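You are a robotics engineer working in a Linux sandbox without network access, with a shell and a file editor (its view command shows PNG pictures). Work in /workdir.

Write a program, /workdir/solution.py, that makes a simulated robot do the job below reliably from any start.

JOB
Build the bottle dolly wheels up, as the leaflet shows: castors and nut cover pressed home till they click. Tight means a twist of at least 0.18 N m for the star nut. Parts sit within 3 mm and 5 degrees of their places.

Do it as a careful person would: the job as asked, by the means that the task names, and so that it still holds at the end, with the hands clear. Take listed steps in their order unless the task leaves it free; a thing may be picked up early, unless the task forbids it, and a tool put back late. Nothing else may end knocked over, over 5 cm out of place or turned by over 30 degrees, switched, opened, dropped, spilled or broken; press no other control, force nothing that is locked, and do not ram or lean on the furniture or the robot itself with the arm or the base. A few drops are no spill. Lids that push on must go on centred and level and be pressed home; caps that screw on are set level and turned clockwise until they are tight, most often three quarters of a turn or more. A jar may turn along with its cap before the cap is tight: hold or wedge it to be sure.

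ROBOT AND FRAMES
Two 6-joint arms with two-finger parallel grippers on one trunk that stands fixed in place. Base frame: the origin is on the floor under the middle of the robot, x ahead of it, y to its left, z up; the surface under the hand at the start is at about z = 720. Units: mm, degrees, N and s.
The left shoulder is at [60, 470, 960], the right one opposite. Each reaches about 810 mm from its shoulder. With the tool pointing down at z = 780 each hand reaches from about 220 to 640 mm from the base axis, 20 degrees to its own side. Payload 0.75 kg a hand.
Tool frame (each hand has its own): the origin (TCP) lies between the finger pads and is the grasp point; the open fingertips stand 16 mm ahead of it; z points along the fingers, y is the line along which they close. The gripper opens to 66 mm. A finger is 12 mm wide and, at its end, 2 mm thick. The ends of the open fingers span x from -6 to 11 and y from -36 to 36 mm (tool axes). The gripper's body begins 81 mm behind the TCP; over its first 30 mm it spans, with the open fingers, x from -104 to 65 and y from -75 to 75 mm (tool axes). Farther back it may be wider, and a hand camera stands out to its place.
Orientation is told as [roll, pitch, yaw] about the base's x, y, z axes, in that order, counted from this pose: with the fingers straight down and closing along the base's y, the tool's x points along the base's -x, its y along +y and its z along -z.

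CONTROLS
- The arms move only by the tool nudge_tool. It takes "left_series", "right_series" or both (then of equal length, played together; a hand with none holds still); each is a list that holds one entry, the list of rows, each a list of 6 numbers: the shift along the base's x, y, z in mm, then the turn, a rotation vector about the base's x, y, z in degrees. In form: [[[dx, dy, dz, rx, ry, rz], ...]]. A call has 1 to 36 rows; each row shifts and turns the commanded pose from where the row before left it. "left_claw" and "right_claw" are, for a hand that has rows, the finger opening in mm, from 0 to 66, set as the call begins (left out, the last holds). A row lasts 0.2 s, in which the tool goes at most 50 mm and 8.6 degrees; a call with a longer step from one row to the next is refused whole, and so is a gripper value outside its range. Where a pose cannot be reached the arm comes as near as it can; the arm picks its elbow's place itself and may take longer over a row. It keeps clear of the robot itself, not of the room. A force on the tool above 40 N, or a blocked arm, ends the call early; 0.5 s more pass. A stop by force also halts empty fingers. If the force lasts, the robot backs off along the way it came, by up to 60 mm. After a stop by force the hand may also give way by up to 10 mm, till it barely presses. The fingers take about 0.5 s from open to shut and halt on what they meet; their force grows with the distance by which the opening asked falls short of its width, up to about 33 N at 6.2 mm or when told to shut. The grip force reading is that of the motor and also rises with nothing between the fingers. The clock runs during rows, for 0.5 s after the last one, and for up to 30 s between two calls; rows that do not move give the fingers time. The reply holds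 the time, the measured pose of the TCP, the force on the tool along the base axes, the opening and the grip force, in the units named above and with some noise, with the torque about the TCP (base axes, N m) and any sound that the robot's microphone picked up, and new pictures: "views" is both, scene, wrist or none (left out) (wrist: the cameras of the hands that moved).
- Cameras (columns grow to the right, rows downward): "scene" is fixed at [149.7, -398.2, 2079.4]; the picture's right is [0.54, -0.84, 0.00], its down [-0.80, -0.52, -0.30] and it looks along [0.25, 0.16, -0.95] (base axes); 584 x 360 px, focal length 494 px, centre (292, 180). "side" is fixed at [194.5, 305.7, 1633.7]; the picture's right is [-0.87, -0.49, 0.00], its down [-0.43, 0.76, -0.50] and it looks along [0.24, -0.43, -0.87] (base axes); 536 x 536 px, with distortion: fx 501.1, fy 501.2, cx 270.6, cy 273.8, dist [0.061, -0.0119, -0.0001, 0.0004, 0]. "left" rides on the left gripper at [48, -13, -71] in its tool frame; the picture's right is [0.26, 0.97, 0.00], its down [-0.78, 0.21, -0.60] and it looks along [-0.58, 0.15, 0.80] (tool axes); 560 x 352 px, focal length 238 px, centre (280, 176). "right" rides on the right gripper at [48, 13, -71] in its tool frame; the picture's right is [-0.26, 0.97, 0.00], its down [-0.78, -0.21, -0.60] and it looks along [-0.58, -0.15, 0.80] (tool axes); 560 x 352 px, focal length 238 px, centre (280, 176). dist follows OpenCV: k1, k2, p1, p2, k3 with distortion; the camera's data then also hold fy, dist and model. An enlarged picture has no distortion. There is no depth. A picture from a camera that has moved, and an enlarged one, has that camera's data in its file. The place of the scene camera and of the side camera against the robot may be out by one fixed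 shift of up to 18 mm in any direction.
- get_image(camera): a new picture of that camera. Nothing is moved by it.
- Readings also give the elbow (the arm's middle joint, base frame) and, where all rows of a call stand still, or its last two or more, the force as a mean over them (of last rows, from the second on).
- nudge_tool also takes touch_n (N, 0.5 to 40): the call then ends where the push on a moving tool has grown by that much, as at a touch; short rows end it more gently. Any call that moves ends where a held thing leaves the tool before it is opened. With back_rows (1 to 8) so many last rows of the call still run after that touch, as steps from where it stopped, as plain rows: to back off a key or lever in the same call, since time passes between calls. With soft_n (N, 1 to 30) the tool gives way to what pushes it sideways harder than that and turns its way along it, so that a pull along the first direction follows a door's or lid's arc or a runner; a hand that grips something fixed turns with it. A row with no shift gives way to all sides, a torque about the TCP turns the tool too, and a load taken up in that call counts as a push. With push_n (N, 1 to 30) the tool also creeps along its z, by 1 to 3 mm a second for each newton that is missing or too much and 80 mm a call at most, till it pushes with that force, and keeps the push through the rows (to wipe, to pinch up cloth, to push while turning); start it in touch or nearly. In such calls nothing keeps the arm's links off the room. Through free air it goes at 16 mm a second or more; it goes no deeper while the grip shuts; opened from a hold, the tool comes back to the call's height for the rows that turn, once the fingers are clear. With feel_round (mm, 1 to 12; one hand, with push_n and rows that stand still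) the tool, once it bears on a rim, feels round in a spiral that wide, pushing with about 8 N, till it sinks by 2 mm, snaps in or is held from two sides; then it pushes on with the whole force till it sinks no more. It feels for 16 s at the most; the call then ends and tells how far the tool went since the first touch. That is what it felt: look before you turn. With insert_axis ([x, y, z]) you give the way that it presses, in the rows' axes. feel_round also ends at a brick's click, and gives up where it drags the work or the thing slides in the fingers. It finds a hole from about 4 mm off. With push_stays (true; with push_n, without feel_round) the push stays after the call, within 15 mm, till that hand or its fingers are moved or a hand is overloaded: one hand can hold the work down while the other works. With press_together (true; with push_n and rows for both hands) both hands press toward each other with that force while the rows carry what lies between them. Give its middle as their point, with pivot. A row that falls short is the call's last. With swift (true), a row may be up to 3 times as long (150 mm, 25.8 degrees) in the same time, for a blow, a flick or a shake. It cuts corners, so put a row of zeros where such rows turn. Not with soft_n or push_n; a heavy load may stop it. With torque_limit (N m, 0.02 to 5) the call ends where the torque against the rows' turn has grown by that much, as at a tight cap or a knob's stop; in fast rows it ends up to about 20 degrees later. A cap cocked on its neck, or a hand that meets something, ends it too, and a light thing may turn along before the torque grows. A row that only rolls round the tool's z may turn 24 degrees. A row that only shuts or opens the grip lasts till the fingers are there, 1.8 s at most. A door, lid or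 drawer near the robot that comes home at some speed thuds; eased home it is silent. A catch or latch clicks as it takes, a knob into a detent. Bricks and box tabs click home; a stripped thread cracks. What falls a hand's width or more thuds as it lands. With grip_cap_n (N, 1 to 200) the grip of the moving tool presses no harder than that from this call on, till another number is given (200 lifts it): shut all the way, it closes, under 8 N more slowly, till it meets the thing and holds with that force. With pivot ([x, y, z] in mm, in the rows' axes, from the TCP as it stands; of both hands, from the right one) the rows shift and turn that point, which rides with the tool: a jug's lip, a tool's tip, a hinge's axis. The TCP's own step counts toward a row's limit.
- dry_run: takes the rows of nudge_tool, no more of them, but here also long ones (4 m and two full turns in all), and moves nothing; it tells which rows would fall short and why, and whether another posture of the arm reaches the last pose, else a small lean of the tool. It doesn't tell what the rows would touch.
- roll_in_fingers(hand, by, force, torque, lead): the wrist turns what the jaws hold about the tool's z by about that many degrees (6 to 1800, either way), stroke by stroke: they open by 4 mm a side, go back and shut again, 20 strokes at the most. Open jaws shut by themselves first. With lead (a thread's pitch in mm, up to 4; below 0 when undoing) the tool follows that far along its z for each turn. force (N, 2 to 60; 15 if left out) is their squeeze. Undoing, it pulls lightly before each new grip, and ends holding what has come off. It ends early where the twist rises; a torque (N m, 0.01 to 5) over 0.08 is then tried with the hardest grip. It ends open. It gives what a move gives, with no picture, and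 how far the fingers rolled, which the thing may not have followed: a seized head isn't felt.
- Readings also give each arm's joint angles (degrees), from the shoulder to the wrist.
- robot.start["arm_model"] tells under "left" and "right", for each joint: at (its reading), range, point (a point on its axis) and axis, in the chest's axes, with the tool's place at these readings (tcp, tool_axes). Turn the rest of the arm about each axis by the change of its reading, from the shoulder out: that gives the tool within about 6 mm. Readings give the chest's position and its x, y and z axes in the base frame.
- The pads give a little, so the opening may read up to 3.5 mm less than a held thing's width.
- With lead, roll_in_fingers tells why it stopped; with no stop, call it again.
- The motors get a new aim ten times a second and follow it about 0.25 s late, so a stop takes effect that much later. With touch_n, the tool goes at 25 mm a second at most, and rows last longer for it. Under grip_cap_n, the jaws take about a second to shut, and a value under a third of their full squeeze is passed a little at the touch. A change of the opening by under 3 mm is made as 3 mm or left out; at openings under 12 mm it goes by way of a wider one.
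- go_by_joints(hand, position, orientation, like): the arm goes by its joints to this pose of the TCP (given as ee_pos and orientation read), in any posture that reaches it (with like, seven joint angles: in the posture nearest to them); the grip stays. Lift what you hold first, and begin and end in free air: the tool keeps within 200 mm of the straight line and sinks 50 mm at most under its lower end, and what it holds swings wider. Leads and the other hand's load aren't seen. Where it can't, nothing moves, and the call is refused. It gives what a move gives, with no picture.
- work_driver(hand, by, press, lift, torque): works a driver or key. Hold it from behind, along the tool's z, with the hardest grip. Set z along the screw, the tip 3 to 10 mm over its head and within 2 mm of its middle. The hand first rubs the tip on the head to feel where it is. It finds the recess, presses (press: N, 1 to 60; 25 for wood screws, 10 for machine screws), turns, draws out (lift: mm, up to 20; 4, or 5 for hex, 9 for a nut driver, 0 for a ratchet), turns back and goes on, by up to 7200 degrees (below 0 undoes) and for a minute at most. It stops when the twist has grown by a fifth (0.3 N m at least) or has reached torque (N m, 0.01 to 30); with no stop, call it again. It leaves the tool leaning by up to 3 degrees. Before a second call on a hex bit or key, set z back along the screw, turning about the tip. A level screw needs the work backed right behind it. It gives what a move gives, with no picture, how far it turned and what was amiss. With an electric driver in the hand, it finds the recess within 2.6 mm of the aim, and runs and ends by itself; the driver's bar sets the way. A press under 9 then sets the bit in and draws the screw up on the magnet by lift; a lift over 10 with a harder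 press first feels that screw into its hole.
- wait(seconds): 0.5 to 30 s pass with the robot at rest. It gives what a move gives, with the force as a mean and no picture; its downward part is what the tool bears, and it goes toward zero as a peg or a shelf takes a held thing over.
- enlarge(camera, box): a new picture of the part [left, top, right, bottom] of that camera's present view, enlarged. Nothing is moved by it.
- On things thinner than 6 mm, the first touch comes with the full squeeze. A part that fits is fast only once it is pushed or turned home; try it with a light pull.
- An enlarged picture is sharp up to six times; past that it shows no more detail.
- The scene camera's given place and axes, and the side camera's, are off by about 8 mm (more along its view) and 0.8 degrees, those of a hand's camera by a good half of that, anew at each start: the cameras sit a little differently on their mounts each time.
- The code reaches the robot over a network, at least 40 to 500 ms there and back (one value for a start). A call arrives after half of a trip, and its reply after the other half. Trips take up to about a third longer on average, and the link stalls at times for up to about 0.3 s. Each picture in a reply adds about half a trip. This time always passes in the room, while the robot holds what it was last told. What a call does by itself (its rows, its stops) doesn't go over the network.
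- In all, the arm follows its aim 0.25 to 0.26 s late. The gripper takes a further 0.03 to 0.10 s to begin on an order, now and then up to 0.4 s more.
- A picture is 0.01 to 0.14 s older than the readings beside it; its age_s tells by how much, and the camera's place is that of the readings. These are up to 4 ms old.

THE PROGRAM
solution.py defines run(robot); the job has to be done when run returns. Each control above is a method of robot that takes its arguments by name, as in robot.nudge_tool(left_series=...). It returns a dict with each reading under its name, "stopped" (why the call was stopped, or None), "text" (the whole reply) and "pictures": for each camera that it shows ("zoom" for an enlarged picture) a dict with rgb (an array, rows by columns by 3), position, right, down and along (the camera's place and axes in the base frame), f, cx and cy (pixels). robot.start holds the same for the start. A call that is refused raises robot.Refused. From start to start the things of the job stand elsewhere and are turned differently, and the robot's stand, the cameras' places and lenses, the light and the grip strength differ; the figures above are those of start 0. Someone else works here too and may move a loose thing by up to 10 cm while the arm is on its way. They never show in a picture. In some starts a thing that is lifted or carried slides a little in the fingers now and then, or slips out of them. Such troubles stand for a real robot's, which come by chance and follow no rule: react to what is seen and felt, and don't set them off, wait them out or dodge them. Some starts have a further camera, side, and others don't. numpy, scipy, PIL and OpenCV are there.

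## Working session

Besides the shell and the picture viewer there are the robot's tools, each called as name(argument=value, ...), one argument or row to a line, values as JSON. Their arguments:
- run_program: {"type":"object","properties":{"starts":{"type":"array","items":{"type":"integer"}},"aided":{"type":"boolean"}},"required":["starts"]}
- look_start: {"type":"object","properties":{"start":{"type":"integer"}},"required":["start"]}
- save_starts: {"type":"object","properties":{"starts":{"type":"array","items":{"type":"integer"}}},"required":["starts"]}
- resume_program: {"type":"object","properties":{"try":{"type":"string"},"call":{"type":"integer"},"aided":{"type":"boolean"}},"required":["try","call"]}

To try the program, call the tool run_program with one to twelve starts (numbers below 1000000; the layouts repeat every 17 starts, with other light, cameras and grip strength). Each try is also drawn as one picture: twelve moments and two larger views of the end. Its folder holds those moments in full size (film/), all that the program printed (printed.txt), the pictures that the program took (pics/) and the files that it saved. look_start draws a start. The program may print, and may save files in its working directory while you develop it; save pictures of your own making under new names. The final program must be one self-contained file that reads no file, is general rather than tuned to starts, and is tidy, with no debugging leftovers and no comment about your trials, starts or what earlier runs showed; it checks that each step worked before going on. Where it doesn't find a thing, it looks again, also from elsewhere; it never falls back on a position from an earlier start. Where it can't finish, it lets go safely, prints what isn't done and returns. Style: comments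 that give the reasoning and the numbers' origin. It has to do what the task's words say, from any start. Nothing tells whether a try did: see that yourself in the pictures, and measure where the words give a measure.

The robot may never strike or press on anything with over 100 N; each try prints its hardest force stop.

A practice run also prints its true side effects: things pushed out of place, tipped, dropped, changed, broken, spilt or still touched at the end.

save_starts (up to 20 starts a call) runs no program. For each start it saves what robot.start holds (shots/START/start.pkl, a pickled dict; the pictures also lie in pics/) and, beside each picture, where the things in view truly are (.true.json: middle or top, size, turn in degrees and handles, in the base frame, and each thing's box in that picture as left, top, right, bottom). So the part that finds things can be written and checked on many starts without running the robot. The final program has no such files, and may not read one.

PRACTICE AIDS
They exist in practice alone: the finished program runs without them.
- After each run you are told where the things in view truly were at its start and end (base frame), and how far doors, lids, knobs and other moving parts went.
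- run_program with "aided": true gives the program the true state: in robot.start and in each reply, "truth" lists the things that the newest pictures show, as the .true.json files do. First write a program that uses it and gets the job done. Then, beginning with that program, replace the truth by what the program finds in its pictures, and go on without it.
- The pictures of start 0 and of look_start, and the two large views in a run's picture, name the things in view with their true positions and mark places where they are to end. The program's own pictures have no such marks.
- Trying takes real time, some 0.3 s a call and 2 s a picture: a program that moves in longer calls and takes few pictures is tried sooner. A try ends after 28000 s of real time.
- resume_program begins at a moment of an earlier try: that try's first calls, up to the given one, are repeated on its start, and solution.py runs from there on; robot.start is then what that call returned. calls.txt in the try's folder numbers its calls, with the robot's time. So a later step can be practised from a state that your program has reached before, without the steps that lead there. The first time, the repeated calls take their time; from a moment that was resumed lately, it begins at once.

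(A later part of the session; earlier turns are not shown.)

```bash
cd /workdir
f(){ awk -F'[][ ]' -v a=$2 -v b=$3 '$2>=a && $2<=b' runs/$1/dev.log | sed 's/ M \[[^]]*\]//; s/  */ /g; s/\[ /[/g' | grep -v "^\[[0-9 ]*\] [<>]" | cut -c1-150; }; f 019_start2 110 143; echo; f 019_start6 91 123
```

```text
[110 166] nudge l 20 [20.7 -218.9 34.7 8.1 -7.5 -146.2] -> [401.4, 58.2, 822.3] F [-4.8, 6.2, 0.4] w 28.8 
[111 166] fit#52 arm e0.76 c0.96 s0.60 [405.1 56.9 814.2] yaw 125.2 tilt 1.2 px/mm 3.3
[112 166] fit#53 hub e0.76 c0.68 s0.49 [371.6 -15.2 745.5] yaw 53.1 tilt 0.2 px/mm 2.5
[113 166] fit#54 m_hub e0.76 c0.65 s0.49 [371.6 -15.2 745.5] yaw 53.0 tilt 0.1 px/mm 2.6
[114 168] nudge l 3 [-86. 0.6 -40.3 0.8 -0.2 0.4] -> [315.9, 54.0, 787.4] F [0.9, -1.2, 1.5] w 28.8 
[115 169] nudge l 5 [0.8 -0.8 -16.1 -0.4 -0.1 0.2] -> [313.9, 58.5, 768.4] F [-3.0, 4.4, 1.4] w 28.8 
[116 170] nudge l 2 [1.8 -1.4 -1.5 0. 0. 0. ] -> [315.2, 56.6, 766.6] F [-2.5, 4.4, 1.4] w 28.8 
[116 170] shifted [1.26 -1.93 -1.8 -0.08 -0.05 -0.1 ]
[117 171] nudge l 2 [0.9 0.2 -0.1 0. 0. 0. ] -> [316.5, 57.2, 766.4] F [-3.2, 4.6, 0.3] w 28.8 
[117 171] shifted [1.3 0.57 -0.2 -0. 0. 0.1 ]
[118 173] nudge l 5 [-3.3 0.9 1.7 0. 0. 0. ] -> [313.5, 59.2, 767.6] F [-3.5, 4.7, 1.2] w 28.8 
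[119 174] nudge l 2 [2.2 -2. -0.8 0. 0. 0. ] -> [316.0, 56.8, 767.6] F [-3.1, 5.9, 0.5] w 28.8 
[119 174] shifted [2.44 -2.44 0. -0.17 -0.11 0. ]
[119 174] lined up [0.29 0.02 -4.13 -0.06 0.06 -0.17] steps [0.22 0.03 -1. ] [0.01 -0.02 -3.13]
[120 176] nudge l 8 [0.2 0. -11.6 0. 0. 0. ] -> [317.8, 54.5, 761.7] F [-4.0, 5.0, 7.0] w 28.8 
[120 176] shifted [1.76 -2.38 -5.95 -0.5 -0.32 -0.01]
[121 176] fit#55 arm e0.77 c0.97 s0.60 [322.6 54.4 753.2] yaw 125.2 tilt 0.8 px/mm 3.3
[122 178] nudge l 5 [2.9 -5.3 35. -1.5 -0.8 -0.3] -> [316.7, 55.3, 776.7] F [0.1, 0.0, -2.5] w 28.8 
[122 178] TRIAL 0 0 False [-2.97 0.23 20. ] [-3.31 0.07 20.37] [0.19 0.82 0.16] 7.0
[123 180] nudge l 5 [85.2 8.7 36.1 1.4 0.4 -0.1] -> [407.6, 62.5, 824.2] F [-5.0, 6.2, 0.0] w 28.8 
[124 180] fit#56 arm e0.75 c0.96 s0.60 [411.5 61. 816.2] yaw 125.5 tilt 0.3 px/mm 3.3
[125 180] fit#57 hub e0.76 c0.59 s0.51 [371.7 -15.6 745.6] yaw 53.1 tilt 0.2 px/mm 2.6
[126 180] fit#58 m_hub e0.74 c0.61 s0.51 [371.7 -15.6 745.5] yaw 53.1 tilt 0.2 px/mm 2.7
[127 182] nudge l 4 [-93.2 -1.9 -41. 0.5 0.5 -0.1] -> [315.5, 54.6, 792.1] F [0.8, -0.9, 1.0] w 28.8 
[128 183] nudge l 5 [1.7 -2.2 -16.9 -0.7 -0.3 0.2] -> [312.7, 55.9, 769.8] F [-3.5, 3.6, 0.3] w 28.8 
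[129 184] nudge l 3 [2.9 0.3 -2.8 0. 0. 0. ] -> [314.9, 57.2, 767.1] F [-3.5, 3.8, 1.2] w 28.8 
[129 184] shifted [2.22 1.24 -2.71 -0. 0.01 -0. ]
[130 185] nudge l 2 [1.1 -0.7 -0.7 0. 0. 0. ] -> [316.1, 56.2, 765.9] F [-4.0, 5.7, 1.7] w 28.8 
[130 185] shifted [1.18 -1.03 -1.2 -0.08 -0.05 -0. ]
[130 185] lined up [0.24 0.21 -2.68 -0.08 0.06 -0.03] steps [0.22 0.13 -1. ] [0. -0.01 -1.68]
[131 187] nudge l 7 [0.2 0.1 -10.2 0. 0. 0. ] -> [318.7, 53.3, 761.5] F [-4.0, 5.8, 7.1] w 28.8 
[131 187] shifted [2.53 -2.98 -4.44 -0.56 -0.24 -0.01]
[132 187] fit#59 arm e0.78 c0.97 s0.61 [323.3 53.3 753. ] yaw 125.1 tilt 1.0 px/mm 3.3
[133 189] nudge l 5 [3.1 -5.4 35.7 -1.3 -0.8 -0.3] -> [317.7, 53.9, 778.2] F [-0.3, -0.2, -2.0] w 28.8 
[133 189] TRIAL 0 0 False [-4.18 0.05 20.04] [-4.33 -0.13 20.45] [-0.2 0.83 0.02] 7.1
[134 191] nudge l 5 [82.4 7.1 35.4 1.1 0.8 -0.1] -> [408.1, 59.3, 822.8] F [-5.1, 5.8, 0.6] w 28.8 
[135 191] fit#60 arm e0.76 c0.96 s0.60 [412. 58. 814.4] yaw 125.3 tilt 0.5 px/mm 3.3
[136 191] fit#61 hub e0.75 c0.62 s0.51 [371.5 -15.2 745.3] yaw 53.1 tilt 0.2 px/mm 2.6
[137 191] fit#62 m_hub e0.75 c0.62 s0.51 [371.5 -15.2 745.3] yaw 53.1 tilt 0.2 px/mm 2.8
[138 193] nudge l 4 [-93. 1.4 -40.7 0.8 0.4 0. ] -> [313.8, 53.8, 791.1] F [0.9, -0.3, 0.3] w 28.8 
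[139 194] nudge l 5 [0.9 -0.9 -17.2 -0.6 -0.2 0.2] -> [309.7, 56.9, 769.3] F [-3.2, 4.6, 0.5] w 28.8 
[140 195] nudge l 3 [5. 0.6 -2.5 0. 0. 0. ] -> [314.6, 58.3, 766.3] F [-3.9, 4.9, 0.7] w 28.8 
[140 195] shifted [4.9 1.28 -3. -0. 0.01 -0. ]
[141 196] nudge l 2 [1. -0.5 -0.1 0. 0. 0. ] -> [315.7, 57.9, 766.5] F [-4.3, 5.3, 1.2] w 28.8 
[141 196] shifted [1.09 -0.42 0.2 -0.08 -0.05 0. ]
[141 196] lined up [0.21 -0.16 -3.4 -0.14 -0.13 0.37] steps [0.16 -0.12 -1. ] [0.01 -0.01 -2.4 ]
[142 198] nudge l 7 [0.2 -0.1 -10.9 0. 0. 0. ] -> [316.1, 57.8, 754.9] F [-2.6, 5.2, 2.0] w 28.8 
[142 198] shifted [0.42 -0.18 -11.63 -0. 0.01 -0.01]
[143 198] fit#63 arm e0.77 c0.97 s0.61 [320.9 57.7 746.4] yaw 124.7 tilt 0.2 px/mm 3.3
[143 198] TRIAL 1 0 True [0.82 -0.13 13.17] [0.36 -0.25 13.44] [-0.13 -0.05 -0.4 ] 2.0

[91 142] nudge l 26 [-82.7 -111.9 -4.7 2.5 -7.6 -187.6] -> [337.6, 107.1, 795.1] F [-2.5, 3.7, 0.9] w 29.1 
[92 142] fit#56 arm e0.70 c0.79 s0.67 [336.3 96.3 786.3] yaw 98.0 tilt 0.7 px/mm 3.1
[93 142] fit#57 hub e0.72 c0.67 s0.44 [391.1 -65.8 746.6] yaw 25.8 tilt 0.3 px/mm 3.1
[94 142] fit#58 m_hub e0.71 c0.67 s0.44 [391.1 -65.6 746.6] yaw 25.8 tilt 0.3 px/mm 3.4
[95 145] nudge l 4 [42.4 -73.2 -0.6 0.1 -0.5 -0.2] -> [380.3, 37.0, 793.1] F [-3.5, 5.4, 0.3] w 29.1 
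[96 146] nudge l 5 [0.7 -0.5 -20.7 -0. 0.1 0.5] -> [377.7, 32.5, 772.6] F [-4.4, 4.5, 1.9] w 29.1 
[97 148] nudge l 3 [2.4 0.7 -3.2 0. 0. 0. ] -> [378.9, 31.4, 769.0] F [-3.9, 4.4, 1.1] w 29.1 
[97 148] shifted [1.17 -1.12 -3.6 -0.1 -0.02 -0.01]
[98 149] nudge l 5 [-2.9 -0. 3.2 0. 0. 0. ] -> [376.1, 32.9, 769.3] F [-3.6, 4.4, 0.5] w 29.1 
[99 150] nudge l 2 [3.6 0.3 -0.4 0. 0. 0. ] -> [380.5, 31.2, 772.6] F [-3.6, 4.7, 0.4] w 29.1 
[99 150] shifted [4.38 -1.72 3.33 -0.34 -0.28 0.02]
[100 152] nudge l 5 [-5.3 1.8 0.4 0. 0. 0. ] -> [373.5, 35.3, 769.2] F [-3.1, 3.2, 1.2] w 29.1 
[101 153] nudge l 3 [5.7 -1.6 -0.3 0. 0. 0. ] -> [379.7, 31.5, 771.5] F [-4.5, 5.8, 0.1] w 29.1 
[101 153] shifted [6.16 -3.82 2.34 -0.43 -0.31 0.03]
[102 155] nudge l 5 [-6.7 2.9 0.3 0. 0. 0. ] -> [372.8, 37.3, 768.1] F [-2.9, 3.6, 0.8] w 29.1 
[103 156] nudge l 3 [6.3 -3.2 0.1 0. 0. 0. ] -> [379.5, 32.1, 771.7] F [-3.6, 5.8, 0.1] w 29.1 
[103 156] shifted [6.66 -5.23 3.65 -0.41 -0.41 0.04]
[104 157] nudge l 2 [1.1 0.8 -2.7 0. 0. 0. ] -> [380.7, 32.0, 769.4] F [-4.1, 5.9, 0.9] w 29.1 
[104 157] shifted [1.19 -0.1 -2.32 -0.01 0.1 -0. ]
[104 157] lined up [-0.08 1.43 -4.02 0.04 0. -0.12] steps [0.51 0.37 -1. ] [0.02 -0.02 -3.01]
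[105 160] nudge l 8 [0.5 0.3 -11.5 0. 0. 0. ] -> [381.4, 30.9, 762.4] F [-4.2, 4.3, 5.0] w 29.1 
[105 160] shifted [0.63 -1.15 -6.99 -0.28 -0.14 -0.14]
[106 160] fit#59 arm e0.75 c0.78 s0.67 [379.9 19.4 753.2] yaw 97.8 tilt 1.2 px/mm 3.1
[107 161] nudge l 5 [0.7 -5.9 35.4 -1.1 -0.7 -0.4] -> [381.2, 31.6, 776.6] F [-0.1, 0.6, -4.4] w 29.1 
[107 161] TRIAL 0 0 False [-2.68 -0.19 18.71] [-2.72 -0.61 19.13] [-1.07 1.09 0. ] 5.0
[108 163] nudge l 6 [-44.9 75.9 13.7 0.4 0.7 0.5] -> [337.3, 102.7, 801.6] F [2.2, -4.7, -2.7] w 29.1 
[109 163] fit#60 arm e0.68 c0.79 s0.67 [336.2 91.7 792.4] yaw 97.5 tilt 0.6 px/mm 3.1
[110 163] fit#61 hub e0.68 c0.75 s0.35 [391.5 -65.6 746.7] yaw 25.3 tilt 0.5 px/mm 3.1
[111 163] fit#62 m_hub e0.67 c0.69 s0.36 [391.6 -65.5 746.6] yaw 25.2 tilt 0.6 px/mm 3.4
[112 165] nudge l 3 [43.6 -76.1 -7.8 -0.1 0.4 -1. ] -> [383.6, 30.1, 799.8] F [-3.2, 4.8, 1.4] w 29.1 
[113 167] nudge l 5 [-2.2 5.4 -27.3 1.1 0.7 0.4] -> [378.1, 31.3, 773.4] F [-4.2, 4.0, 0.8] w 29.1 
[114 168] nudge l 3 [3.1 1.7 -3.7 0. 0. 0. ] -> [380.5, 33.6, 768.3] F [-4.0, 5.5, 1.5] w 29.1 
[114 168] shifted [2.41 2.3 -5.12 0.09 0.13 -0.01]
[115 169] nudge l 2 [1.2 -0.2 0. 0. 0. 0. ] -> [381.8, 32.5, 767.9] F [-3.3, 5.8, 1.7] w 29.1 
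[115 169] shifted [1.29 -1.12 -0.38 -0.08 -0.12 0. ]
[116 171] nudge l 5 [-4.9 -0.8 5. 0. 0. 0. ] -> [376.8, 33.3, 768.8] F [-2.0, 3.2, -0.3] w 29.1 
[117 172] nudge l 3 [4.2 -0.1 0. 0. 0. 0. ] -> [382.3, 32.0, 772.0] F [-4.5, 5.0, 0.4] w 29.1 
[117 172] shifted [5.48 -1.32 3.23 -0.43 -0.29 0.01]
[118 174] nudge l 5 [-5.4 1.6 -0. 0. 0. 0. ] -> [375.7, 36.0, 770.7] F [-3.8, 4.3, 0.1] w 29.1 
[119 175] nudge l 3 [5.1 -2.2 -1.2 0. 0. 0. ] -> [380.1, 31.9, 771.4] F [-4.3, 5.5, 0.6] w 29.1 
[119 175] shifted [4.35 -4.13 0.73 -0.35 -0.28 0.02]
[120 176] nudge l 2 [1.5 1.1 -2.1 0. 0. 0. ] -> [381.7, 32.9, 769.6] F [-4.3, 6.0, 1.0] w 29.1 
[120 176] shifted [1.61 1.01 -1.81 0.09 0.12 0. ]
[120 176] lined up [0.32 0.42 -3.68 -0.18 -0.06 -0.1 ] steps [0.33 0.24 -1. ] [0.02 -0.02 -2.68]
[121 178] nudge l 8 [0.3 0.2 -11.2 0. 0. 0. ] -> [384.2, 29.8, 764.8] F [-3.1, 3.7, 4.7] w 29.1 
[121 178] shifted [2.39 -3.18 -4.74 -0.72 -0.52 -0.15]
[122 178] fit#63 arm e0.73 c0.77 s0.67 [383. 18.4 755.1] yaw 97.1 tilt 1.4 px/mm 3.1
[123 180] nudge l 5 [1.9 -7. 36.8 -1.5 -1. -0.4] -> [383.4, 30.5, 778.2] F [0.0, -1.5, -3.9] w 29.1 
[123 180] TRIAL 0 0 False [-3.98 -1.38 21.09] [-4.08 -2.07 20.95] [-1.65 1.05 -0.1 ] 4.7
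```

```bash
cd /workdir; wc -l src/*.py dev/*.py
```

```text
   114 src/a_geom.py
   141 src/b_shape.py
   137 src/c_parts.py
   246 src/d_vision.py
   261 src/e_hand.py
   106 src/f_bench.py
   187 src/g_look.py
   114 src/h_calibrate.py
   144 src/i_handle.py
   125 src/j_dolly.py
    70 src/k_job.py
    29 dev/base0.py
     4 dev/build.py
    63 dev/ex1.py
   117 dev/fit0.py
     8 dev/fits.py
    91 dev/hooks.py
    41 dev/kin0.py
     9 dev/logmont.py
    22 dev/m1.py
    14 dev/m2.py
    11 dev/m3.py
    30 dev/m4.py
    25 dev/m5.py
    14 dev/mont.py
    31 dev/off.py
    20 dev/plan.py
     6 dev/sub.py
    18 dev/t1.py
    11 dev/t2.py
    29 dev/t3.py
     8 dev/t4.py
    16 dev/t5.py
    28 dev/t6.py
     9 dev/t7.py
    32 dev/t9.py
    46 dev/v0.py
  2377 total
```

```bash
cd /workdir; cat src/a_geom.py src/b_shape.py src/c_parts.py
```

```text
import copy
import functools
import itertools

import cv2
import numpy as np
from scipy.optimize import least_squares
from scipy.spatial import ConvexHull, cKDTree
from scipy.spatial.transform import Rotation

# ---------------------------------------------------------------------------------------------
# Geometry. Poses are 4 x 4 matrices, lengths mm, angles degrees.
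# ---------------------------------------------------------------------------------------------

UP = np.array([0.0, 0.0, 1.0])
DOWN_AXES = np.diag([-1.0, 1.0, -1.0])  # the tool's axes at orientation [0, 0, 0]


def unit(v):
    v = np.asarray(v, float)
    return v / np.maximum(np.linalg.norm(v, axis=-1, keepdims=True), 1e-12)


def rot(vector):
    return Rotation.from_rotvec(np.asarray(vector, float), degrees=True).as_matrix()


def rotvec(matrix):
    return Rotation.from_matrix(matrix).as_rotvec(degrees=True)


def about(axis, angle):
    """Rotation about the x, y or z axis (0, 1, 2); the angle may be an array."""
    angle = np.radians(np.asarray(angle, float))
    i, j = (axis + 1) % 3, (axis + 2) % 3
    m = np.zeros(angle.shape + (3, 3))
    m[..., axis, axis] = 1
    m[..., i, i] = m[..., j, j] = np.cos(angle)
    m[..., j, i] = np.sin(angle)
    m[..., i, j] = -np.sin(angle)
    return m


def rx(angle):
    return about(0, angle)


def ry(angle):
    return about(1, angle)


def rz(angle):
    return about(2, angle)


def pose(position=(0, 0, 0), axes=None):
    position = np.asarray(position, float)
    axes = np.eye(3) if axes is None else np.asarray(axes)
    t = np.zeros(np.broadcast_shapes(position.shape[:-1], axes.shape[:-2]) + (4, 4))
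    t[..., :3, :3], t[..., :3, 3], t[..., 3, 3] = axes, position, 1
    return t


def inv(t):
    back = np.swapaxes(t[..., :3, :3], -1, -2)
    return pose(-(back @ t[..., :3, 3:])[..., 0], back)


def place(t, points):
    return np.asarray(points, float) @ t[:3, :3].T + t[:3, 3]


def shifted(t, shift):
    return pose(shift) @ t


def turned(t, vector, centre):
    """The pose t, turned by a rotation vector about a point."""
    return pose(centre, rot(vector)) @ pose(-np.asarray(centre, float)) @ t


def heading(v):
    return np.degrees(np.arctan2(v[..., 1], v[..., 0]))


def wrap(angle, period=360.0):
    return (angle + period / 2) % period - period / 2


def angle_between(a, b):
    return np.degrees(np.arccos(np.clip(np.sum(unit(a) * unit(b), -1), -1, 1)))


def swing(a, b):
    """The smallest rotation vector that takes direction a to direction b."""
    return unit(np.cross(a, b)) * angle_between(a, b)


def circle(radius, centre=(0, 0), start=0.0, end=360.0, step=10.0):
    a = np.radians(np.linspace(start, end, int(np.ceil(abs(end - start) / step)) + 1))
    return np.stack([np.cos(a), np.sin(a)], 1) * radius + centre


def prism(outline, low, high):
    return np.vstack([np.c_[outline, np.full(len(outline), float(z))] for z in (low, high)])


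def lathe(profile, centre=(0, 0), step=10.0):
    """Corners of a body of revolution about z from its (radius, height) pairs."""
    return np.vstack([prism(circle(r, centre, step=step)[:-1], z, z) for r, z in profile])


def box(x, y, z):
    return np.array(list(itertools.product(x, y, z)), float)


# ---------------------------------------------------------------------------------------------
# Shapes: unions of convex solids, with samples along the edges that a picture can show.
# ---------------------------------------------------------------------------------------------

PAINTS = ('yellow', 'blue', 'brown', 'dark', 'tyre', 'grey')


class Shape:
    """A part's model. Each solid is (corners, colour); each hole is the (centre, radius, normal)
    of a round rim in one of its faces, or up to 2 mm under it."""

    def __init__(self, solids, holes=(), spacing=1.5, crispness=1.0):
        self.crispness = crispness  # how much better than most shapes' its edges show
        self.corners, self.planes, self.colours, self._sketches = [], [], [], {}
        edges, skin = [], []
        for corners, colour in solids:
            hull = ConvexHull(np.unique(np.round(corners, 6), axis=0))
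            self.corners.append(hull.points[hull.vertices])
            self.planes.append(np.unique(np.round(hull.equations, 5), axis=0))
            self.colours.append(colour)
            edges += self._hull_edges(hull)
            skin.append(self._hull_skin(hull, 2 * spacing))
        for centre, radius, normal in holes:
            normal = np.array(normal, float)
            axes = rot(swing(UP, normal)) if normal[2] > -0.99 else rx(180)
            rim = np.c_[circle(radius), np.zeros(37)] @ axes.T + centre
            edges += [(a, b, normal, normal, True) for a, b in zip(rim, rim[1:])]
        self._sample_edges(edges, spacing)
        self.skin, self.skin_normals = (np.vstack(c) for c in zip(*skin))
        self.skin_colours = np.repeat(self.colours, [len(s[0]) for s in skin])
        outer = self.depth(self.skin + 0.2 * self.skin_normals) < 0
        self.skin, self.skin_normals = self.skin[outer], self.skin_normals[outer]
        self.skin_colours = self.skin_colours[outer]
        every = np.vstack(self.corners)
        self.hull = every[ConvexHull(every).vertices]
        self.centre = (every.min(0) + every.max(0)) / 2
        self.radius = np.linalg.norm(every - self.centre, axis=1).max()

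    @staticmethod
    def _hull_edges(hull):
        """Edges as (end, end, normal, normal, sharp). A soft edge shows only as an outline."""
        found = []
        for face, others in enumerate(hull.neighbors):
            for opposite, other in enumerate(others):
                n1, n2 = hull.equations[face, :3], hull.equations[other, :3]
                if other > face and n1 @ n2 < 0.9999:
                    a, b = hull.points[np.delete(hull.simplices[face], opposite)]
                    found.append((a, b, n1, n2, n1 @ n2 < 0.8))
        return found

    @staticmethod
    def _hull_skin(hull, spacing):
        """Points spread evenly over the surface, with their normals."""
        a, b, c = np.moveaxis(hull.points[hull.simplices], 1, 0)
        area = np.cumsum(np.linalg.norm(np.cross(b - a, c - a), axis=1) / 2)
        k = np.arange(int(area[-1] / spacing ** 2) + 1) + 0.5
        face = np.searchsorted(area, k / len(k) * area[-1])
        u, v = np.sqrt(k * 0.7548776662 % 1)[:, None], (k * 0.5698402910 % 1)[:, None]
        return a[face] * (1 - u) + (b[face] * (1 - v) + c[face] * v) * u, hull.equations[face, :3]

    def _sample_edges(self, edges, spacing):
        a, b, n1, n2, sharp = (np.array(c) for c in zip(*edges))
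        length = np.linalg.norm(b - a, axis=1)
        count = np.maximum(1, np.round(length / spacing).astype(int))
        e = np.repeat(np.arange(len(a)), count)
        part = np.concatenate([(np.arange(n) + 0.5) / n for n in count])[:, None]
        points = a[e] + (b - a)[e] * part
        # Drop what is buried, and seams where two solids are flush: there, material fills half
        # of a small ring round the edge.
        across = np.cross(unit(b - a), n1)[e]
        ring = circle(0.3, start=15, end=345, step=30)
        rim = (n1 == n2).all(1)[e]
        surface = points + n1[e] * (rim * np.clip(self.depth(points), 0, 2))[:, None]
        filled = sum(self.depth(surface + u * n1[e] + v * across) > 0 for u, v in ring)
        keep = (filled < len(ring)) & ~(sharp[e] & (filled == len(ring) // 2) & ~rim)
        e = e[keep]
        self.points, self.surface, self.tangents = points[keep], surface[keep], unit(b - a)[e]
        self.normals, self.sharp = np.stack([n1[e], n2[e]]), sharp[e]
        self.lengths = (length / count)[e]

    def depth(self, points, least=-4.0):
        """How far each point lies inside the shape; below 0, down to least, about how far outside."""
        depth = np.full(len(points), least)
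        for corners, planes in zip(self.corners, self.planes):
            near = np.maximum(corners.min(0) - points, points - corners.max(0)).max(1) < -least
            depth[near] = np.maximum(depth[near], -(points[near] @ planes[:, :3].T + planes[:, 3]).max(1))
        return depth

    def distance(self, points, limit):
        """About how far outside the nearest of the points is, if that is less than limit."""
        points = points[np.linalg.norm(points - self.centre, axis=1) < self.radius + max(limit, 0)]
        for corners, planes in zip(self.corners, self.planes) if len(points) else ():
            near = points[np.maximum(corners.min(0) - points, points - corners.max(0)).max(1) < limit]
            limit = (near @ planes[:, :3].T + planes[:, 3]).max(1).min(initial=limit)
        return limit

    def hides(self, eye, points, swell=-0.15):
        """Whether the shape, grown by swell, lies between the eye and each point."""
        hidden = np.zeros(len(points), bool)
        rays = eye - points
        for corners, planes in zip(self.corners, self.planes):
            middle = corners.mean(0)
            size = np.linalg.norm(corners - middle, axis=1).max() + max(swell, 0)
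            off = np.linalg.norm(np.cross(middle - points, unit(rays)), axis=1)
            near = np.flatnonzero(~hidden & (off < size))
            height = points[near] @ planes[:, :3].T + planes[:, 3] - swell
            slope = rays[near] @ planes[:, :3].T
            cut = -height / np.where(np.abs(slope) < 1e-9, 1e-9, slope)
            enters = np.where(slope < -1e-9, cut, 0).max(1, initial=0)
            leaves = np.where(slope >= -1e-9, cut, 1).min(1, initial=1)
            hidden[near] = enters < leaves
        return hidden

    def visible_edges(self, eye):
        front = np.sum(self.normals * unit(eye - self.points), 2) > 0.02
        seen = np.flatnonzero(np.where(self.sharp, front.any(0), front[0] != front[1]))
        return seen[~self.hides(eye, self.surface[seen])]

    def visible_skin(self, eye):
        seen = np.flatnonzero(np.sum(self.skin_normals * unit(eye - self.skin), 1) > 0.25)
        return seen[~self.hides(eye, self.skin[seen])]

    def sketch(self, eye):
        """A few edge and skin samples that show from about this direction, with the skin samples'
        paints and weights. They are kept, since a search asks for the same directions again."""
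        key = tuple(np.round(unit(eye - self.centre) * 6).astype(int))
        if key not in self._sketches:
            eye = self.centre + unit(key) * np.linalg.norm(eye - self.centre)
            edges, skin = self.visible_edges(eye), self.visible_skin(eye)
            groups = [skin[self.skin_colours[skin] == paint] for paint in PAINTS]
            groups = [thinned(g, min(24, int(2 * len(g) ** 0.5))) for g in groups]
            paints = np.repeat(np.arange(len(PAINTS)), [len(g) for g in groups])
            self._sketches[key] = (thinned(edges, 90), np.concatenate(groups), paints,
                                   np.full(len(paints), 1 / max(len(paints), 1)))
        return self._sketches[key]


def thinned(items, count):
    return items[np.linspace(0, len(items) - 1, min(count, len(items))).astype(int)]


# ---------------------------------------------------------------------------------------------
# The parts, with dimensions measured from close pictures. Each has its origin at the bottom, on
# its axis, and z up as it sits in the finished dolly.
# ---------------------------------------------------------------------------------------------

TABLE = 720.0  # as the task gives it; the calibration measures heights from here
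TRAY_FLOOR = 4.0
ARM_RADIUS, SOCKET_X, DOLLY_RADIUS = 88.4, 49.0, 152.4
DECK = 27.0  # the height of the hub's boss and of the mounted arms
STEM = 18.0


def hub_solids():
    rim, half_slot = 62.0, 15.7
    solids = [lathe([(rim, 0), (rim, 5.2)], step=6), lathe([(16.9, 5.2), (16.9, 26.8)]),
              lathe([(6.5, 26.8), (6.5, 49.4), (5.6, 51)], step=15)]
    corner = np.degrees(np.arcsin(half_slot / rim))
    wedge = np.vstack([circle(rim, start=corner, end=72 - corner, step=6),
                       circle(half_slot / np.sin(np.radians(36)), start=36, end=36)])
    for k in range(5):
        solids += [prism(wedge, 5.2, 26.6) @ rz(72 * k).T,
                   lathe([(3.95, 5.2), (3.95, 23.3), (3.3, 24.6)], (42.2, 0), step=20) @ rz(72 * k).T]
    return [(s, 'grey') for s in solids], []


def arm_solids():
    outline = np.vstack([circle(15.3, (SOCKET_X, 0), -90, 90), [(-64.4, 15.3), (-64.4, -15.3)]])
    return ([(prism(outline, 5.2, DECK), 'blue'), (lathe([(15.3, 0), (15.3, 5.2)], (SOCKET_X, 0)), 'blue')],
            [((-46.2, 0, DECK), 4.5, UP), ((SOCKET_X, 0, DECK - 1.4), 5.6, UP)])


def plate_solids():
    return ([(lathe([(52, 0), (52, 4)], step=6), 'grey'), (lathe([(18.7, 4), (18.7, 15)]), 'grey')],
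            [((0, 0, 15), 7.2, UP)])


def nut_solids():
    point = np.array([(0, 0), (14.9, 8.6), (22.3, 2), (22.3, -2), (14.9, -8.6)])
    solids = [lathe([(23, 0), (23, 2)]), lathe([(6.5, 14.5), (6.5, 21)], step=15)]
    solids += [prism(point, 2, 14.5) @ rz(60 * k).T for k in range(6)]
    return [(s, 'dark') for s in solids], []


def cover_solids():
    return [(lathe([(14, 0), (14, 10.5)]), 'yellow')], []


def castor_solids():
    """The wheel trails towards +x and its axle lies along y."""
    ear = np.vstack([circle(10.6, (7.7, 49), 0, 180, 15), [(-12.4, 24), (13, 24)]])
    tread = [(16.8 + 3.2 * np.cos(a), side * (5.9 + 3.2 * np.sin(a)))
             for a in np.radians([0, 22, 45, 68, 90]) for side in (1, -1)]
    sideways = [(prism(ear, 11.1, 13.9), 'dark'), (prism(ear, -11.1, -13.9), 'dark'),
                (lathe(tread, (9.9, 52)), 'tyre'), (lathe([(13.4, -9.4), (13.4, 9.4)], (9.9, 52)), 'yellow')]
    solids = [(corners @ rx(90).T, paint) for corners, paint in sideways]
    solids += [(lathe([(4.4, 0), (5.4, 1.5), (5.4, STEM)], step=20), 'steel'),
               (lathe([(12.9, STEM), (12.9, 24)], step=15), 'steel'),
               (box((-12.4, 13), (-11.1, 11.1), (24, 27)), 'dark')]
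    return solids, [((9.9, side * 13.9, 52), 3, (0, side, 0)) for side in (1, -1)]


def tray_solids():
    solids = [box((-155.5, 155.5), (-103.5, 103.5), (0, TRAY_FLOOR))]
    for side in (1, -1):
        solids += [box((side * 155.5, side * 153.5), (-103.5, 103.5), (TRAY_FLOOR, 11)),
                   box((-153.5, 153.5), (side * 103.5, side * 101.5), (TRAY_FLOOR, 11))]
    return [(s, 'brown') for s in solids], []


def rack_solids():
    """The tray that also holds the block with the castors' holes."""
    holes = [(34.7, -62), (34.7, 0), (34.7, 62), (106.5, -31), (106.5, 31)]
    return (tray_solids()[0] + [(box((9.4, 134.4), (-97.3, 97.3), (TRAY_FLOOR, 24)), 'wood')],
            [((x, y, 24), 6, UP) for x, y in holes])


class Kind:
    """A kind of thing: its model, how often it repeats in a turn about z (0: it is round), and
    its usual and its rare stances, each as groups of (turns, height of what it stands on)."""

    def __init__(self, name, model, spacing, repeats, usual, rare=(), crispness=1.0):
        self.name, self.model, self.repeats = name, model, repeats
        self.shape = Shape(*model, spacing, crispness)
        self.usual, self.rare = ([pose([0, 0, TABLE + floor - (self.shape.hull @ r[2]).min()], r)
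                                  for turns, floor in groups for r in turns] for groups in (usual, rare))

    def nearest_twin(self, where, like):
        """Of the poses that look the same as this one, the one nearest to another."""
        turn = heading((where[:3, :3].T @ like[:3, :3])[:, 0])
        return where @ pose(axes=rz(turn - wrap(turn, 360 / self.repeats) if self.repeats else turn))


def yawed(step, leans=(np.eye(3),), span=360):
    return [rz(a) @ lean for a in np.arange(0, span, step) for lean in leans]


LEVEL = [np.eye(3)]
LYING = yawed(15, [ry(tilt) @ rz(roll) for tilt in (70, 90, 110) for roll in range(0, 360, 30)])
HUB = Kind('hub', hub_solids(), 1.5, 5, [(yawed(8, span=72), 0)])
# A loose arm slopes by nearly 3 degrees, since its round end stands on the socket's boss.
ARM = Kind('arm', arm_solids(), 1.5, 1, [(yawed(6, [ry(-2.6)]), 3)],
           [(yawed(6, [rx(90), rx(-90), rx(180)]), 2), (yawed(6), 20), (yawed(6, [ry(12), ry(-14)]), 0)], 1.15)
PLATE = Kind('clamp plate', plate_solids(), 1.5, 0, [(LEVEL, 4)], [(LEVEL, 26), (yawed(30, [rx(12)]), 2)])
NUT = Kind('star nut', nut_solids(), 1.0, 6, [(yawed(12, span=60), 4)],
           [(yawed(12, span=60), 28), (yawed(30, [rx(158), rx(90)]), 2)])
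COVER = Kind('nut cover', cover_solids(), 1.0, 0, [(LEVEL, 4)], [(LEVEL, 28), (yawed(20, [rx(90)], 180), 2)])
CASTOR = Kind('castor', castor_solids(), 1.0, 1, [(yawed(15), 6), (LYING, 2)], [(LYING, 24)])
TRAY = Kind('arm tray', tray_solids(), 4.0, 2, [(yawed(4, span=180), 0)])
RACK = Kind('castor tray', rack_solids(), 4.0, 1, [(yawed(4), 0)])


def assembly(members):
    """The kind of thing that (kind, pose) pairs make together."""
    solids = [(place(at, corners), paint) for kind, at in members for corners, paint in kind.model[0]]
    holes = [(place(at, centre), radius, at[:3, :3] @ normal)
             for kind, at in members for centre, radius, normal in kind.model[1]]
    return Kind('dolly', (solids, holes), 2.0, 1, [(yawed(3), 0)])


# The gripper in its tool frame, from the task's figures and from pictures of it. A finger is a
# wedge whose inner face, at y = 0, leans outward behind the pad.
FINGER_CORNERS = np.vstack([box((-6, 6), (0, 2), (16,)), box((-11, 12), (0, 9), (-2,)),
                            box((-22, 25), (3, 24), (-40,)), box((-28, 33), (4, 27), (-52, -66)),
                            box((-24, 28), (4, 27), (-80,))])
FINGERS = [Shape([(FINGER_CORNERS * [1, side, 1], 'dark')], spacing=2.5) for side in (1, -1)]
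PALM = Shape([(box((-37, 37), (-79, 79), (-108, -78)), 'dark'),    # the fingers' rail
              (box((-40, 40), (-32, 32), (-235, -108)), 'dark'),   # the wrist
              (box((-113, -40), (-29, 29), (-153, -106)), 'dark'),  # the bracket behind
              (box((37, 69), (-26, 26), (-97, -70)), 'dark')],     # the camera
             spacing=6.0)
FOREARM = Shape([(box((-40, 40), (-40, 40), (-330, 30)), 'dark')], spacing=10.0)
# The deck that the arms stand on reaches out over the table's edge.
ROBOT_DECK = Shape([(box((-260, 188), (-610, 610), (780, 836)), 'dark')], spacing=60.0)
# The leaflet is an A3 card that leans back by 27 degrees; this wall, leaning by 20, stands for it.
WALL = Shape([(box((0, 200), (-330, 330), (-100, 330)) @ ry(20).T, 'white')], spacing=60.0)
```

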